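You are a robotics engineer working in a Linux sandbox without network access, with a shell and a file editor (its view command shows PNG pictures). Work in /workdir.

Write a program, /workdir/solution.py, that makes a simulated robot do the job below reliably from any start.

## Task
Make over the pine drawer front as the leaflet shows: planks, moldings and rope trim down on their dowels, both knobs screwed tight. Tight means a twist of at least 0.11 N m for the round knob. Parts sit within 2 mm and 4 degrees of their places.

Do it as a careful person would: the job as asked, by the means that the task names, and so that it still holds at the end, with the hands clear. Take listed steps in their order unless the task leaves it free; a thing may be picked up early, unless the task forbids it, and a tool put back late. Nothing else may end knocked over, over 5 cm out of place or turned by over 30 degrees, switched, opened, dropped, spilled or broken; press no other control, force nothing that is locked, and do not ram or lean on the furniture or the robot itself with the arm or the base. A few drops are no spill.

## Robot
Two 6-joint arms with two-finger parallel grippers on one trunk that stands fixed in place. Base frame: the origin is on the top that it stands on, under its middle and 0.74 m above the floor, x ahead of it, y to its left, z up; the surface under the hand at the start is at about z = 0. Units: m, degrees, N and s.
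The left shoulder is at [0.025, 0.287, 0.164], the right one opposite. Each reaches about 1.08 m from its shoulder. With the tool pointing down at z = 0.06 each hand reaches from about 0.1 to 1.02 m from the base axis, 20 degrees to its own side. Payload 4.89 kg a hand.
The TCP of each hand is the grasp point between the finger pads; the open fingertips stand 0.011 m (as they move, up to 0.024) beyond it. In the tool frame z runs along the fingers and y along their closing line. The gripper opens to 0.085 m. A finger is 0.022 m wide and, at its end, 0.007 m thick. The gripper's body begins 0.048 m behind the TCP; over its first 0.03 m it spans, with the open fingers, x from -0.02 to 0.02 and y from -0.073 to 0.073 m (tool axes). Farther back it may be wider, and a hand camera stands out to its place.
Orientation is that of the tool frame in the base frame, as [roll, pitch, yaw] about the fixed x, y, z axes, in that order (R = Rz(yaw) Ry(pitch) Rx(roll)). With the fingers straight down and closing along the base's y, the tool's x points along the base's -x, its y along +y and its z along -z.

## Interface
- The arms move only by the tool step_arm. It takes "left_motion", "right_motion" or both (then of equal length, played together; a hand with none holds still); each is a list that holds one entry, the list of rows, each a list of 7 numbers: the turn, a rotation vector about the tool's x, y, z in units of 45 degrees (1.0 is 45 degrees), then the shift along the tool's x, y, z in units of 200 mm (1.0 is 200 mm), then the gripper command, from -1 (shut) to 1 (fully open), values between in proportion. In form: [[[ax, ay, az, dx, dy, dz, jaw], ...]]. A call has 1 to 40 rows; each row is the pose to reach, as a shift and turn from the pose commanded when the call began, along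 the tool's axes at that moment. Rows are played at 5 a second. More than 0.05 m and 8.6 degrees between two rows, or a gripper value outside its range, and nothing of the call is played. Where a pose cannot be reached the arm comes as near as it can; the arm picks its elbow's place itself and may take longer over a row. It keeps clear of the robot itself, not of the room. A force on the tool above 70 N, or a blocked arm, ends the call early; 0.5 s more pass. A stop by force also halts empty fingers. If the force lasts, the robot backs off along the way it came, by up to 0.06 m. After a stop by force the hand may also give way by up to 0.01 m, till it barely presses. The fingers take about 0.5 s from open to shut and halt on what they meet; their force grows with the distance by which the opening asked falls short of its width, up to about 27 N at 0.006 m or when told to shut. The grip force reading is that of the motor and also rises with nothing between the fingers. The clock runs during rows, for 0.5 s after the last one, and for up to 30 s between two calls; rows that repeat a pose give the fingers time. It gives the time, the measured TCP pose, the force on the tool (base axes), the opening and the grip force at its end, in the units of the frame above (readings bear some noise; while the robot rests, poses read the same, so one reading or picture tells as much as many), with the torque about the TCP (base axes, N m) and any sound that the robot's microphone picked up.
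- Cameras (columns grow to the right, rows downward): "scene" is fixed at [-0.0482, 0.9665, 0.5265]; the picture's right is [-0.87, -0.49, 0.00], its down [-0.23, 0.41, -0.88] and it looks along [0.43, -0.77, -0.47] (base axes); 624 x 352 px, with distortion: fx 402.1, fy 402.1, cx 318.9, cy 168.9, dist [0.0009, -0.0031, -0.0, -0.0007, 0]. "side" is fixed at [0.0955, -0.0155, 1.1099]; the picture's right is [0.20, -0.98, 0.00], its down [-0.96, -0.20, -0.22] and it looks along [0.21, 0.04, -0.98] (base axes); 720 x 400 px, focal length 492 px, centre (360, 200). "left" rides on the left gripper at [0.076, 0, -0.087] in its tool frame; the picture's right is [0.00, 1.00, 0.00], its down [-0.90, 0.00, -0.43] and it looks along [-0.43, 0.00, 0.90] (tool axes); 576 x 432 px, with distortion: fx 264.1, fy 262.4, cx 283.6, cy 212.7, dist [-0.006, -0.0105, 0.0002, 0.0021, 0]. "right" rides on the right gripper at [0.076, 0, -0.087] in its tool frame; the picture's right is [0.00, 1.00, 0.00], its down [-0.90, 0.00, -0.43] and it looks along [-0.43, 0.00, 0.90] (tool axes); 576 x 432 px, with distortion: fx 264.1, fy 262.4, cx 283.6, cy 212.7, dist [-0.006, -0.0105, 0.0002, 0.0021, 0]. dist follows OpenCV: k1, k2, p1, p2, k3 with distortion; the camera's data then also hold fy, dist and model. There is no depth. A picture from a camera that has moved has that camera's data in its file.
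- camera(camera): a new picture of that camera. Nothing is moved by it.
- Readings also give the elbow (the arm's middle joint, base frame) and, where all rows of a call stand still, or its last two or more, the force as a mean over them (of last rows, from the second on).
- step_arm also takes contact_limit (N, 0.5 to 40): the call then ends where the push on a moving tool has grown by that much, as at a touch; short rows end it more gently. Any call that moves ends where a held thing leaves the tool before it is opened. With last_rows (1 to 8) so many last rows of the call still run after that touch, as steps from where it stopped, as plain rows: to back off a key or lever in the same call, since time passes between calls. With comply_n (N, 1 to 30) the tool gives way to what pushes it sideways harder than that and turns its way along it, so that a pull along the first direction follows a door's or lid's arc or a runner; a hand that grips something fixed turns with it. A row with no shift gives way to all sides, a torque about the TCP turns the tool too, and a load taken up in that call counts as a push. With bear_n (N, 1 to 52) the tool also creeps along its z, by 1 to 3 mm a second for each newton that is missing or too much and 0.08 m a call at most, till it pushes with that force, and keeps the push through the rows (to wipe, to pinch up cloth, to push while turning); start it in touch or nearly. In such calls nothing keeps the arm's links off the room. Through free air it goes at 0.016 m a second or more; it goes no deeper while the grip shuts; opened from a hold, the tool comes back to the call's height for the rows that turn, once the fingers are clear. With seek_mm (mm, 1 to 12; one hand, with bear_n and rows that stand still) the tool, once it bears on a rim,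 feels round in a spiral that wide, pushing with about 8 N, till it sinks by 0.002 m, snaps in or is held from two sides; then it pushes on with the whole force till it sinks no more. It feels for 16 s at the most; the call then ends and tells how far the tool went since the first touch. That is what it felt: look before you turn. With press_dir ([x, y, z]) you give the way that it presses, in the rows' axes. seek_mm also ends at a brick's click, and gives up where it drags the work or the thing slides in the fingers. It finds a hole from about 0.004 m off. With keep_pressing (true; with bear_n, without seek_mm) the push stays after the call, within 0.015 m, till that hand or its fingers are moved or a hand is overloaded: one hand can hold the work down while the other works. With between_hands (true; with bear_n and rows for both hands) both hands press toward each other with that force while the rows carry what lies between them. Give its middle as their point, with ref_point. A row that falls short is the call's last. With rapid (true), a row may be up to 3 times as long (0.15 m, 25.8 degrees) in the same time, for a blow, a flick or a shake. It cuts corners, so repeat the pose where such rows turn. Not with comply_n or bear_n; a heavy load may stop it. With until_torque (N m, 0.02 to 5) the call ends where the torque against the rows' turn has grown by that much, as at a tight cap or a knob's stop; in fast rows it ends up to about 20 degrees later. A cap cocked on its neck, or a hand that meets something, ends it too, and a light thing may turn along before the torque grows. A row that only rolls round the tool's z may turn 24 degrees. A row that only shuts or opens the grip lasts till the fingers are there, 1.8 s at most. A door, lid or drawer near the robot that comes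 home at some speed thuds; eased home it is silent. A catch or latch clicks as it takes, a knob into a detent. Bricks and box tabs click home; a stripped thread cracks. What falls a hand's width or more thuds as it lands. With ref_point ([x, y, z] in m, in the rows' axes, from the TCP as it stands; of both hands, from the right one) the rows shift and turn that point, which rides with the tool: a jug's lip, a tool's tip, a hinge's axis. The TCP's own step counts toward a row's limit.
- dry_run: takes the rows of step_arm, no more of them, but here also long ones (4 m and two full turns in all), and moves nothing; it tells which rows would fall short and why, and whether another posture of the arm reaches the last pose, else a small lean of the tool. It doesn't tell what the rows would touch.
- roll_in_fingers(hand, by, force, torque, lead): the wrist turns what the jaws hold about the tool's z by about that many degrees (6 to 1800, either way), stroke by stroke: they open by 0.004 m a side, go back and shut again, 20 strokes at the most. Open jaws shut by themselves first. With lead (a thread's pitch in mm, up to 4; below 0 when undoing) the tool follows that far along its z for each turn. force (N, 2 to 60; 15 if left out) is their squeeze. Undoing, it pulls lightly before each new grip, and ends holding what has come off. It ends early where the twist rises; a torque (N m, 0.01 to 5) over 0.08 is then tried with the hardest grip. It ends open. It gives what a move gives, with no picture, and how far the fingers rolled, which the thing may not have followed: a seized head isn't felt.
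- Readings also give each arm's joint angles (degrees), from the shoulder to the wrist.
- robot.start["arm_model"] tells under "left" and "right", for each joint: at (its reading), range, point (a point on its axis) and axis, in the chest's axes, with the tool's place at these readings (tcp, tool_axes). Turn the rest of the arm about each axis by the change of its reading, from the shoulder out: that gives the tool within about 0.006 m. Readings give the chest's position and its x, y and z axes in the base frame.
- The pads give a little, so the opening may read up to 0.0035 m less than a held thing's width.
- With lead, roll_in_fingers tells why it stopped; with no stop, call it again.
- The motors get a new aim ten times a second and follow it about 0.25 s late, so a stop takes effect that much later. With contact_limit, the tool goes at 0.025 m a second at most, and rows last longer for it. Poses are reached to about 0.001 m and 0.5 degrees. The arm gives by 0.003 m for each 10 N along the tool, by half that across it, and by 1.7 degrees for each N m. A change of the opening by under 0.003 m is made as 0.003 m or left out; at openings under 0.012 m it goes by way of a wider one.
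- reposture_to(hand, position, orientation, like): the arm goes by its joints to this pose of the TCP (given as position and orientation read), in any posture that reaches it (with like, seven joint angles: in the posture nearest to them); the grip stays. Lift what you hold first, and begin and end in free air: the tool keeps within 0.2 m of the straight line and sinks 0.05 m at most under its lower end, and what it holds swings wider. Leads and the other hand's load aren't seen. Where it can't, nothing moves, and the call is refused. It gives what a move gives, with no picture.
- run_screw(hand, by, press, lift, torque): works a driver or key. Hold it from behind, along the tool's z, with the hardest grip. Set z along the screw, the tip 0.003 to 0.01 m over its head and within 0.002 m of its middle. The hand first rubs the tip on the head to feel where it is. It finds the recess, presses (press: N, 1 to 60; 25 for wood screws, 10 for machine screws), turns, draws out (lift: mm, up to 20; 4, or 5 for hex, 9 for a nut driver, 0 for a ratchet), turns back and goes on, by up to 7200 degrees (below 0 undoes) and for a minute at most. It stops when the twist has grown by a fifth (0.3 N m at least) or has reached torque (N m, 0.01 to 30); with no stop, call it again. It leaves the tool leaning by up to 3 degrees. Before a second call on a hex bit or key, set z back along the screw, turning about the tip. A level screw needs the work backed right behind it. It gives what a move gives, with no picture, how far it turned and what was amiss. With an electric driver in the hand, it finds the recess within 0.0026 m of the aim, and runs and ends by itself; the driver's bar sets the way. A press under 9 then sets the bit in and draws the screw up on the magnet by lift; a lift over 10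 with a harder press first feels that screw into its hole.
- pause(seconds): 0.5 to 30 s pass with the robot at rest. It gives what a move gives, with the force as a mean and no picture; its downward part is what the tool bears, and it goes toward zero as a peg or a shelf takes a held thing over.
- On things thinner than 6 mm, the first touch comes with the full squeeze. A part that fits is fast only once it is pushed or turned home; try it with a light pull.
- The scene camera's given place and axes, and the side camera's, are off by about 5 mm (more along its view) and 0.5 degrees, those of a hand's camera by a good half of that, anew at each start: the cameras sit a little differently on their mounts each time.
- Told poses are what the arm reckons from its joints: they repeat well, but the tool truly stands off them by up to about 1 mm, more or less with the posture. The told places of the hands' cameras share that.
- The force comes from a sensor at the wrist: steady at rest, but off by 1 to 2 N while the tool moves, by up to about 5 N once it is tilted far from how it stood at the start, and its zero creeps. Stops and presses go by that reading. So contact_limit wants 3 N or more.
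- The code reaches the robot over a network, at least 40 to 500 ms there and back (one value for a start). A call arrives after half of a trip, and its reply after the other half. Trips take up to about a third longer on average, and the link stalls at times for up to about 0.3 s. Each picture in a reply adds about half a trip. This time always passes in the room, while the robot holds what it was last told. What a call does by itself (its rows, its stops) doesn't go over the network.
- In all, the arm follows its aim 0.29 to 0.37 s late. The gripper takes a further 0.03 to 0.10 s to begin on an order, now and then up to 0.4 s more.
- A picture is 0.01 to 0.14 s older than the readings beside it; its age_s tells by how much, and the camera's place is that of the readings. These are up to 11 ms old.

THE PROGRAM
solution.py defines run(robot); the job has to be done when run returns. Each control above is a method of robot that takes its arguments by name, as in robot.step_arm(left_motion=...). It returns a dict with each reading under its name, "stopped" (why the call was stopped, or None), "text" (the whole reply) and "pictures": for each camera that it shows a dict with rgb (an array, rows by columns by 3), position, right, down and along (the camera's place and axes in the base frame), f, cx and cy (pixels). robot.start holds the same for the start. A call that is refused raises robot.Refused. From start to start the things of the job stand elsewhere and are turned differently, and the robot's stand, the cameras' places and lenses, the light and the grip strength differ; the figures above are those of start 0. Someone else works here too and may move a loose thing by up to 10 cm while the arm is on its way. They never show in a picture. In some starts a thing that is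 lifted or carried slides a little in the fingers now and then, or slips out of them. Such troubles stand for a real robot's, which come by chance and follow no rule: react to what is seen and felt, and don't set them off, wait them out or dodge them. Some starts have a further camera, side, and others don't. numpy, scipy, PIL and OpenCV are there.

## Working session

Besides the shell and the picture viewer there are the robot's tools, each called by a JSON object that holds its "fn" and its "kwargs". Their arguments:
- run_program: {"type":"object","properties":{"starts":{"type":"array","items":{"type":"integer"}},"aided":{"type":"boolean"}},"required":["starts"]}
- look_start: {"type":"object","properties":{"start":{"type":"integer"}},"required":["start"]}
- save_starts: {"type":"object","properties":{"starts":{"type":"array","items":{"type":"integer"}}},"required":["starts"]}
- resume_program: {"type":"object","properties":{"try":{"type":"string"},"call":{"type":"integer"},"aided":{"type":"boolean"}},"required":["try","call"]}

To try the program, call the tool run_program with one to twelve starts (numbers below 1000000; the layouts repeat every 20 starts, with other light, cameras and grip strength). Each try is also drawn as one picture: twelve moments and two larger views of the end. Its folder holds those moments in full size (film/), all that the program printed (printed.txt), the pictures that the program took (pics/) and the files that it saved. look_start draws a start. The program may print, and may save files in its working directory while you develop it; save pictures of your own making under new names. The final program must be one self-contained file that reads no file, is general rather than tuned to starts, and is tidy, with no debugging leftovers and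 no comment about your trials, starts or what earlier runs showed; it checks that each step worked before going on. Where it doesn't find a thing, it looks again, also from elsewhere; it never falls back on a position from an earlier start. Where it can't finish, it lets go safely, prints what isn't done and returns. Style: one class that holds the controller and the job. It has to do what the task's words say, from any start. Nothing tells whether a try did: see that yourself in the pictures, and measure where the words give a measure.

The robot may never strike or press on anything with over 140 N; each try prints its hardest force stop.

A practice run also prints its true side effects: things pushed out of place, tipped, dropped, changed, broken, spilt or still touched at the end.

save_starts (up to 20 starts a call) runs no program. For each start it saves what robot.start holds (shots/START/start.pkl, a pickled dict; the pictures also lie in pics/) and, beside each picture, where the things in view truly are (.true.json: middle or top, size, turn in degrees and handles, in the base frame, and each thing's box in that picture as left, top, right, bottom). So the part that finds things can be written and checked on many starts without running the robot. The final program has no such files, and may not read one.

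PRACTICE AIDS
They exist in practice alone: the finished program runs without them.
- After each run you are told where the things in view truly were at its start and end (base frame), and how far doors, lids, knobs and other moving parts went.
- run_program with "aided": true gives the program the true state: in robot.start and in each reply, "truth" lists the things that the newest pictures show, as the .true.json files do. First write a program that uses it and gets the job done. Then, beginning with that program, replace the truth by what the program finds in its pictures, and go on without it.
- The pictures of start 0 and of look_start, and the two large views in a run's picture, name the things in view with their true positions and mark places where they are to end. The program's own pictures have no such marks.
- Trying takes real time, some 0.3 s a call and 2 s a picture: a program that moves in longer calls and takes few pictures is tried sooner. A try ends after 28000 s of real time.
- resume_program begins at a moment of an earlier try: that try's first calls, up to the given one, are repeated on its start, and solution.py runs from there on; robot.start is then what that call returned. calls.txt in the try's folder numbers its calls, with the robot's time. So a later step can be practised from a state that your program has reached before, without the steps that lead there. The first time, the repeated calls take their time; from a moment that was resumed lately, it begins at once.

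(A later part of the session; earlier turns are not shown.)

{"fn": "run_program", "kwargs": {"starts": [180,181,182,183,184,185,186,187,188,189]}}

```text
start 180: the program ran to its end; ended at 1267 s after 550 calls; force stops 0; side effects: none; picture: runs/058_start180/film.png
truly, at the start (base frame, m): pine drawer front middle [0.298, 0.073, 0.028], turned -89.0 degrees; long molding middle [0.429, 0.075, 0.018], turned -89.0 degrees; long molding middle [0.483, 0.077, 0.018], turned 91.0 degrees; short molding middle [0.298, -0.147, 0.018], turned -179.0 degrees; short molding middle [0.299, -0.203, 0.018], turned 1.0 degrees; drilled plank middle [0.345, 0.369, 0.015], turned 1.0 degrees; dark plank middle [0.346, 0.302, 0.015], turned 1.0 degrees; dark plank middle [0.356, 0.532, 0.014], turned 13.0 degrees; rope trim middle [0.371, -0.271, 0.017], turned 1.0 degrees; round knob middle [0.433, -0.145, 0.026], turned -89.0 degrees; round knob middle [0.435, -0.206, 0.026], turned -89.0 degrees; drawer front leaflet middle [0.678, 0.113, 0.133], turned -89.0 degrees; drawer front work board middle [0.363, 0.074, 0.005], turned -89.0 degrees
truly, at the end (base frame, m): pine drawer front middle [0.295, 0.071, 0.028], turned -89.0 degrees; long molding middle [0.239, 0.069, 0.036], turned -89.0 degrees; long molding middle [0.368, 0.072, 0.036], turned 91.0 degrees; short molding middle [0.307, -0.088, 0.036], turned 1.0 degrees; short molding middle [0.3, 0.23, 0.036], turned -179.0 degrees; drilled plank middle [0.303, 0.071, 0.033], turned -89.0 degrees; dark plank middle [0.338, 0.071, 0.033], turned -89.0 degrees; dark plank middle [0.268, 0.07, 0.033], turned -89.0 degrees; rope trim middle [0.22, 0.069, 0.035], turned 91.0 degrees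; round knob middle [0.301, 0.156, 0.056], turned -95.0 degrees; round knob middle [0.305, -0.014, 0.056], turned -63.0 degrees
dark plank: the dark plank lay askew and is laid flat first
The drawer front is made over.

start 181: the program ran to its end; ended at 1276 s after 556 calls; force stops 0; side effects: none; picture: runs/058_start181/film.png
truly, at the start (base frame, m): pine drawer front middle [0.297, 0.081, 0.028], turned -93.0 degrees; long molding middle [0.427, 0.074, 0.018], turned -93.0 degrees; long molding middle [0.481, 0.072, 0.018], turned 87.0 degrees; short molding middle [0.28, -0.138, 0.018], turned 177.0 degrees; short molding middle [0.277, -0.194, 0.018], turned -3.0 degrees; drilled plank middle [0.365, 0.373, 0.015], turned -3.0 degrees; dark plank middle [0.361, 0.306, 0.015], turned -3.0 degrees; dark plank middle [0.368, 0.44, 0.015], turned -3.0 degrees; rope trim middle [0.344, -0.267, 0.017], turned -3.0 degrees; round knob middle [0.415, -0.145, 0.026], turned -93.0 degrees; round knob middle [0.412, -0.207, 0.026], turned -93.0 degrees; drawer front leaflet middle [0.673, 0.071, 0.133], turned -90.0 degrees; drawer front work board middle [0.361, 0.078, 0.005], turned -93.0 degrees
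truly, at the end (base frame, m): pine drawer front middle [0.295, 0.079, 0.028], turned -93.0 degrees; long molding middle [0.366, 0.076, 0.036], turned 87.0 degrees; long molding middle [0.239, 0.083, 0.036], turned -93.0 degrees; short molding middle [0.311, 0.238, 0.036], turned 177.0 degrees; short molding middle [0.294, -0.08, 0.036], turned -3.0 degrees; drilled plank middle [0.303, 0.08, 0.033], turned -93.0 degrees; dark plank middle [0.338, 0.077, 0.033], turned -93.0 degrees; dark plank middle [0.267, 0.081, 0.033], turned -93.0 degrees; rope trim middle [0.219, 0.084, 0.035], turned 87.0 degrees; round knob middle [0.307, 0.164, 0.056], turned -113.0 degrees; round knob middle [0.298, -0.006, 0.056], turned 128.0 degrees
rope trim: stopped in row 5 (right hand): the held thing left the tool; the commanded pose is now the measured one
The drawer front is made over.

start 182: the program ran to its end; ended at 1627 s after 711 calls; force stops 0; side effects: none; picture: runs/058_start182/film.png
truly, at the start (base frame, m): pine drawer front middle [0.307, 0.055, 0.028], turned 87.0 degrees; long molding middle [0.454, 0.1, 0.018], turned -86.0 degrees; long molding middle [0.506, 0.076, 0.018], turned 90.0 degrees; short molding middle [0.317, -0.144, 0.018], turned -180.0 degrees; short molding middle [0.317, -0.199, 0.018], turned 0.0 degrees; drilled plank middle [0.375, 0.371, 0.015], turned 0.0 degrees; dark plank middle [0.375, 0.304, 0.015], turned 0.0 degrees; dark plank middle [0.375, 0.438, 0.015], turned 0.0 degrees; rope trim middle [0.387, -0.269, 0.017], turned 0.0 degrees; round knob middle [0.452, -0.144, 0.026], turned -90.0 degrees; round knob middle [0.452, -0.206, 0.026], turned -90.0 degrees; drawer front leaflet middle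 [0.682, 0.076, 0.133], turned -90.0 degrees; drawer front work board middle [0.387, 0.076, 0.005], turned -90.0 degrees
truly, at the end (base frame, m): pine drawer front middle [0.303, 0.052, 0.028], turned 87.0 degrees; long molding middle [0.231, 0.055, 0.036], turned -93.0 degrees; long molding middle [0.36, 0.05, 0.036], turned 87.0 degrees; short molding middle [0.303, 0.211, 0.036], turned 178.0 degrees; short molding middle [0.288, -0.106, 0.036], turned -2.0 degrees; drilled plank middle [0.296, 0.052, 0.033], turned -93.0 degrees; dark plank middle [0.26, 0.054, 0.033], turned -93.0 degrees; dark plank middle [0.331, 0.051, 0.033], turned -93.0 degrees; rope trim middle [0.379, 0.049, 0.035], turned 87.0 degrees; round knob middle [0.291, -0.032, 0.056], turned -126.0 degrees; round knob middle [0.299, 0.137, 0.056], turned -53.0 degrees
dark plank: stopped in row 4 (left hand): the held thing left the tool; the commanded pose is now the measured one
drilled plank: stopped in row 5 (left hand): the held thing left the tool; the commanded pose is now the measured one
long molding: stopped in row 1 (right hand): the held thing left the tool; the commanded pose is now the measured one
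long molding: the long molding has moved
rope trim: the drawer front is not where it was
knob: the drawer front is not where it was
knob: the drawer front is not where it was
The drawer front is made over.

start 183: the program ran to its end; ended at 1449 s after 617 calls; force stops 0; side effects: none; picture: runs/058_start183/film.png
truly, at the start (base frame, m): pine drawer front middle [0.31, 0.02, 0.028], turned -91.0 degrees; long molding middle [0.44, 0.018, 0.018], turned -91.0 degrees; long molding middle [0.507, -0.061, 0.018], turned 94.0 degrees; short molding middle [0.301, -0.2, 0.018], turned 179.0 degrees; short molding middle [0.3, -0.255, 0.018], turned -1.0 degrees; drilled plank middle [0.367, 0.314, 0.015], turned -1.0 degrees; dark plank middle [0.366, 0.247, 0.015], turned -1.0 degrees; dark plank middle [0.368, 0.381, 0.015], turned -1.0 degrees; rope trim middle [0.369, -0.326, 0.017], turned -1.0 degrees; round knob middle [0.436, -0.202, 0.026], turned -91.0 degrees; round knob middle [0.432, -0.28, 0.026], turned -20.0 degrees; drawer front leaflet middle [0.682, 0.01, 0.133], turned -90.0 degrees; drawer front work board middle [0.375, 0.019, 0.005], turned -91.0 degrees
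truly, at the end (base frame, m): pine drawer front middle [0.305, 0.018, 0.028], turned -91.0 degrees; long molding middle [0.378, 0.016, 0.036], turned 89.0 degrees; long molding middle [0.249, 0.019, 0.036], turned -91.0 degrees; short molding middle [0.317, 0.177, 0.036], turned 179.0 degrees; short molding middle [0.31, -0.142, 0.036], turned -1.0 degrees; drilled plank middle [0.314, 0.018, 0.033], turned -92.0 degrees; dark plank middle [0.349, 0.017, 0.033], turned -91.0 degrees; dark plank middle [0.278, 0.018, 0.033], turned -91.0 degrees; rope trim middle [0.23, 0.019, 0.035], turned 89.0 degrees; round knob middle [0.311, -0.068, 0.056], turned -84.0 degrees; round knob middle [0.315, 0.102, 0.056], turned -15.0 degrees
short molding: stopped in row 3 (right hand): the held thing left the tool; the commanded pose is now the measured one
short molding: the short molding lay askew and is laid flat first
The drawer front is made over.

start 184: the program ran to its end; ended at 1398 s after 609 calls; force stops 0; side effects: none; picture: runs/058_start184/film.png
truly, at the start (base frame, m): pine drawer front middle [0.325, 0.022, 0.028], turned -91.0 degrees; long molding middle [0.456, 0.021, 0.018], turned -91.0 degrees; long molding middle [0.509, 0.02, 0.018], turned 89.0 degrees; short molding middle [0.318, -0.198, 0.018], turned 179.0 degrees; short molding middle [0.317, -0.253, 0.018], turned -1.0 degrees; drilled plank middle [0.382, 0.316, 0.015], turned -1.0 degrees; dark plank middle [0.381, 0.249, 0.015], turned -1.0 degrees; dark plank middle [0.382, 0.383, 0.015], turned -1.0 degrees; rope trim middle [0.386, -0.324, 0.017], turned -1.0 degrees; round knob middle [0.453, -0.199, 0.026], turned -91.0 degrees; round knob middle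 [0.452, -0.261, 0.026], turned -91.0 degrees; drawer front leaflet middle [0.684, 0.039, 0.133], turned -90.0 degrees; drawer front work board middle [0.39, 0.021, 0.005], turned -91.0 degrees
truly, at the end (base frame, m): pine drawer front middle [0.322, 0.02, 0.028], turned -91.0 degrees; long molding middle [0.394, 0.019, 0.036], turned 89.0 degrees; long molding middle [0.266, 0.021, 0.036], turned -91.0 degrees; short molding middle [0.327, -0.139, 0.036], turned -1.0 degrees; short molding middle [0.333, 0.179, 0.036], turned 179.0 degrees; drilled plank middle [0.33, 0.02, 0.033], turned -91.0 degrees; dark plank middle [0.295, 0.021, 0.033], turned -91.0 degrees; dark plank middle [0.365, 0.019, 0.033], turned -91.0 degrees; rope trim middle [0.247, 0.022, 0.035], turned 89.0 degrees; round knob middle [0.332, 0.105, 0.056], turned -102.0 degrees; round knob middle [0.328, -0.065, 0.056], turned -131.0 degrees
dark plank: no dark plank is found
long molding: the long molding has moved
The drawer front is made over.

start 185: the program ran to its end; ended at 1341 s after 516 calls; force stops 0; side effects: none; picture: runs/058_start185/film.png
truly, at the start (base frame, m): pine drawer front middle [0.303, 0.072, 0.028], turned -89.0 degrees; long molding middle [0.434, 0.076, 0.018], turned -89.0 degrees; long molding middle [0.488, 0.077, 0.018], turned 91.0 degrees; short molding middle [0.304, -0.147, 0.018], turned -179.0 degrees; short molding middle [0.306, -0.203, 0.018], turned 1.0 degrees; drilled plank middle [0.349, 0.369, 0.015], turned 1.0 degrees; dark plank middle [0.351, 0.302, 0.015], turned 1.0 degrees; dark plank middle [0.346, 0.5, 0.015], turned 160.0 degrees; rope trim middle [0.377, -0.271, 0.017], turned 1.0 degrees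; round knob middle [0.439, -0.144, 0.026], turned -89.0 degrees; round knob middle [0.441, -0.206, 0.026], turned -89.0 degrees; drawer front leaflet middle [0.682, 0.076, 0.133], turned -90.0 degrees; drawer front work board middle [0.368, 0.074, 0.005], turned -89.0 degrees
truly, at the end (base frame, m): pine drawer front middle [0.301, 0.071, 0.028], turned -89.0 degrees; long molding middle [0.373, 0.072, 0.036], turned 91.0 degrees; long molding middle [0.245, 0.07, 0.036], turned -89.0 degrees; short molding middle [0.311, -0.088, 0.036], turned 1.0 degrees; short molding middle [0.306, 0.23, 0.036], turned -179.0 degrees; drilled plank middle [0.308, 0.071, 0.033], turned -89.0 degrees; dark plank middle [0.344, 0.072, 0.033], turned -89.0 degrees; dark plank middle [0.274, 0.07, 0.033], turned 91.0 degrees; rope trim middle [0.225, 0.07, 0.035], turned 91.0 degrees; round knob middle [0.307, 0.156, 0.056], turned 54.0 degrees; round knob middle [0.31, -0.014, 0.056], turned -62.0 degrees
The drawer front is made over.

start 186: the program ran to its end; ended at 1232 s after 527 calls; force stops 0; side effects: none; picture: runs/058_start186/film.png
truly, at the start (base frame, m): pine drawer front middle [0.292, 0.07, 0.028], turned -90.0 degrees; long molding middle [0.423, 0.069, 0.018], turned -90.0 degrees; long molding middle [0.476, 0.069, 0.018], turned 90.0 degrees; short molding middle [0.286, -0.15, 0.018], turned 180.0 degrees; short molding middle [0.285, -0.205, 0.018], turned 0.0 degrees; drilled plank middle [0.347, 0.365, 0.015], turned 0.0 degrees; dark plank middle [0.347, 0.298, 0.015], turned 0.0 degrees; dark plank middle [0.348, 0.432, 0.015], turned 0.0 degrees; rope trim middle [0.355, -0.275, 0.017], turned 0.0 degrees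; round knob middle [0.421, -0.151, 0.026], turned -90.0 degrees; round knob middle [0.42, -0.213, 0.026], turned -90.0 degrees; drawer front leaflet middle [0.679, 0.047, 0.133], turned -89.0 degrees; drawer front work board middle [0.357, 0.07, 0.005], turned -90.0 degrees
truly, at the end (base frame, m): pine drawer front middle [0.29, 0.068, 0.028], turned -91.0 degrees; long molding middle [0.234, 0.069, 0.036], turned -91.0 degrees; long molding middle [0.362, 0.068, 0.036], turned 89.0 degrees; short molding middle [0.301, 0.228, 0.036], turned 179.0 degrees; short molding middle [0.295, -0.091, 0.036], turned -1.0 degrees; drilled plank middle [0.298, 0.068, 0.033], turned -91.0 degrees; dark plank middle [0.332, 0.068, 0.033], turned -91.0 degrees; dark plank middle [0.262, 0.069, 0.033], turned -91.0 degrees; rope trim middle [0.214, 0.07, 0.035], turned 89.0 degrees; round knob middle [0.299, 0.153, 0.056], turned -81.0 degrees; round knob middle [0.296, -0.017, 0.056], turned -96.0 degrees
dark plank: the dark plank has moved
The drawer front is made over.

start 187: the program ran to its end; ended at 1161 s after 508 calls; force stops 0; side effects: none; picture: runs/058_start187/film.png
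truly, at the start (base frame, m): pine drawer front middle [0.272, 0.076, 0.028], turned -90.0 degrees; long molding middle [0.403, 0.076, 0.018], turned -90.0 degrees; long molding middle [0.449, 0.057, 0.018], turned 93.0 degrees; short molding middle [0.267, -0.144, 0.018], turned -180.0 degrees; short molding middle [0.267, -0.199, 0.018], turned 0.0 degrees; drilled plank middle [0.325, 0.371, 0.015], turned 0.0 degrees; dark plank middle [0.325, 0.304, 0.015], turned 0.0 degrees; dark plank middle [0.325, 0.438, 0.015], turned 0.0 degrees; rope trim middle [0.337, -0.269, 0.017], turned 0.0 degrees; round knob middle [0.402, -0.144, 0.026], turned -90.0 degrees; round knob middle [0.417, -0.204, 0.026], turned -69.0 degrees; drawer front leaflet middle [0.628, 0.069, 0.133], turned -90.0 degrees; drawer front work board middle [0.337, 0.076, 0.005], turned -90.0 degrees
truly, at the end (base frame, m): pine drawer front middle [0.27, 0.074, 0.028], turned -91.0 degrees; long molding middle [0.214, 0.075, 0.036], turned -91.0 degrees; long molding middle [0.342, 0.073, 0.036], turned 89.0 degrees; short molding middle [0.276, -0.085, 0.036], turned -1.0 degrees; short molding middle [0.279, 0.233, 0.036], turned 179.0 degrees; drilled plank middle [0.278, 0.074, 0.033], turned -91.0 degrees; dark plank middle [0.313, 0.074, 0.033], turned -91.0 degrees; dark plank middle [0.243, 0.074, 0.033], turned -91.0 degrees; rope trim middle [0.194, 0.075, 0.035], turned 89.0 degrees; round knob middle [0.279, 0.159, 0.056], turned -123.0 degrees; round knob middle [0.277, -0.011, 0.056], turned -50.0 degrees
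The drawer front is made over.

start 188: the program ran to its end; ended at 1346 s after 521 calls; force stops 0; side effects: none; picture: runs/058_start188/film.png
truly, at the start (base frame, m): pine drawer front middle [0.322, 0.076, 0.028], turned -90.0 degrees; long molding middle [0.453, 0.076, 0.018], turned -90.0 degrees; long molding middle [0.506, 0.076, 0.018], turned 90.0 degrees; short molding middle [0.317, -0.144, 0.018], turned -180.0 degrees; short molding middle [0.317, -0.199, 0.018], turned 0.0 degrees; drilled plank middle [0.375, 0.371, 0.015], turned 0.0 degrees; dark plank middle [0.375, 0.304, 0.015], turned 0.0 degrees; dark plank middle [0.382, 0.474, 0.015], turned 161.0 degrees; rope trim middle [0.387, -0.269, 0.017], turned 0.0 degrees; round knob middle [0.452, -0.144, 0.026], turned -90.0 degrees; round knob middle [0.452, -0.206, 0.026], turned -90.0 degrees; drawer front leaflet middle [0.677, 0.081, 0.133], turned -89.0 degrees; drawer front work board middle [0.387, 0.076, 0.005], turned -90.0 degrees
truly, at the end (base frame, m): pine drawer front middle [0.319, 0.076, 0.028], turned -90.0 degrees; long molding middle [0.391, 0.075, 0.036], turned 90.0 degrees; long molding middle [0.263, 0.076, 0.036], turned -90.0 degrees; short molding middle [0.326, -0.083, 0.036], turned 0.0 degrees; short molding middle [0.327, 0.235, 0.036], turned 180.0 degrees; drilled plank middle [0.327, 0.076, 0.033], turned -90.0 degrees; dark plank middle [0.362, 0.076, 0.033], turned -90.0 degrees; dark plank middle [0.292, 0.076, 0.033], turned 90.0 degrees; rope trim middle [0.244, 0.076, 0.035], turned 90.0 degrees; round knob middle [0.327, 0.161, 0.056], turned -8.0 degrees; round knob middle [0.327, -0.009, 0.056], turned -103.0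 degrees
The drawer front is made over.

start 189: the program ran to its end; ended at 1182 s after 508 calls; force stops 0; side effects: none; picture: runs/058_start189/film.png
truly, at the start (base frame, m): pine drawer front middle [0.293, 0.072, 0.028], turned -91.0 degrees; long molding middle [0.424, 0.07, 0.018], turned -91.0 degrees; long molding middle [0.478, 0.07, 0.018], turned 89.0 degrees; short molding middle [0.286, -0.148, 0.018], turned 179.0 degrees; short molding middle [0.285, -0.203, 0.018], turned -1.0 degrees; drilled plank middle [0.35, 0.366, 0.015], turned -1.0 degrees; dark plank middle [0.349, 0.299, 0.015], turned -1.0 degrees; dark plank middle [0.35, 0.433, 0.015], turned -1.0 degrees; rope trim middle [0.374, -0.263, 0.017], turned 178.0 degrees; round knob middle [0.421, -0.15, 0.026], turned -91.0 degrees; round knob middle [0.42, -0.212, 0.026], turned -91.0 degrees; drawer front leaflet middle [0.668, 0.064, 0.133], turned -88.0 degrees; drawer front work board middle [0.358, 0.071, 0.005], turned -91.0 degrees
truly, at the end (base frame, m): pine drawer front middle [0.291, 0.069, 0.028], turned -91.0 degrees; long molding middle [0.363, 0.068, 0.036], turned 89.0 degrees; long molding middle [0.235, 0.07, 0.036], turned -91.0 degrees; short molding middle [0.301, 0.229, 0.036], turned 179.0 degrees; short molding middle [0.297, -0.09, 0.036], turned -1.0 degrees; drilled plank middle [0.299, 0.069, 0.033], turned -91.0 degrees; dark plank middle [0.334, 0.069, 0.033], turned -91.0 degrees; dark plank middle [0.263, 0.07, 0.033], turned -91.0 degrees; rope trim middle [0.215, 0.07, 0.035], turned -91.0 degrees; round knob middle [0.3, 0.154, 0.056], turned -142.0 degrees; round knob middle [0.298, -0.016, 0.056], turned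 -67.0 degrees
The drawer front is made over.
```

```bash
cd /workdir && cmp solution.py dev/final_v8.py && echo identical && python3 -m py_compile solution.py && wc -l solution.py && grep -nE "open\(|pickle|truth|imwrite|np\.save|np\.load|\.save\(" solution.py; grep -nE "^class |^def " solution.py
```

```text
identical
1387 solution.py
32:def prism(length, profile, mitred=False):
38:def block(length, width, height):
42:def ring(radius, height, count=24):
47:def turned(profile):
51:def kind_of(bodies, tint, span=0.0, grip=0.0, entry=0.0, mitred=False):
74:def place_of(name, x, y, yaw, outward, pin=DOWEL, z=FACE):
113:def matrix(pose):
120:def pose_of(frame):
124:def compose(pose, local):
128:def relative(pose, other):
133:def carry(frame, points):
137:def wrap(angle, period=360.0):
141:def shifted(pose, x=0.0, y=0.0, z=0.0, roll=0.0, pitch=0.0, yaw=0.0):
147:def backed(pose, distance):
152:def at_height(pose, z):
156:def level(pose):
160:def end_for_end(pose):
165:def middle_of(kind, pose):
169:def bodies_at(kind, pose):
174:def tinted(kind, pose):
178:def gap(pose, length, width, points):
186:def pins_of(place):
191:def fingertip(opening):
196:def gripper_blocks(opening):
210:def camera_frame(picture):
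217:def balanced(rgb):
228:def make_view(picture, hand, tool, mount, opening):
237:def project(view, points):
250:def on_plane(view, pixel, height):
257:def sample(image, pixels, method=cv2.INTER_LINEAR):
262:def greenness(image):
267:def cover(view, pieces, margin=0):
278:def in_sight(hidden, pixels, border=3):
287:def outline(view, corners, frame):
304:def find_edges(view, at, normals, reach):
326:def find_pin(view, frame, shape, reach):
358:def observe(view, frame, bodies, pins, hiders, reach):
391:def misses(view, frame, rows):
395:def robust_solve(residuals, start, spread, weights, scales):
412:def fit_pose(views, guess, bodies, spread, reaches=(12, 6, 3, 2), pins=(), hiders=()):
443:def fit_bare_front(views, guess):
450:def fit_mount(fits, told):
477:def tints_in(view, known=(), trust=0.0):
492:def blend(views, images, points, normal=(0, 0, 1)):
503:def chart(views, height, known=()):
510:def find_board(views):
526:def find_footprints(layers, length, width, count):
553:def free_spots(bare, board, kind, near):
567:def ripple_on(views, pose, kind):
578:def holes_on(views, pose, kind):
584:def twist_on(views, pose, kind):
591:def name_of(views, pose, names):
597:def rolled(pose, kind, angle):
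603:def by_holes(views, pose, kind):
611:def search_pose(views, guess, kind, known, ground):
639:def fit_askew(views, guess, kind):
648:def fit_flat(views, guess, kind, height=BOARD_TOP):
657:def identify(views, guess, names, known, ground):
715:def raised(pose):
719:def heading(hand, pose):
725:def facing(hand, pose, either_way=False):
733:def rightmost(hand, pose):
745:class Makeover:
1386:def run(robot):
```

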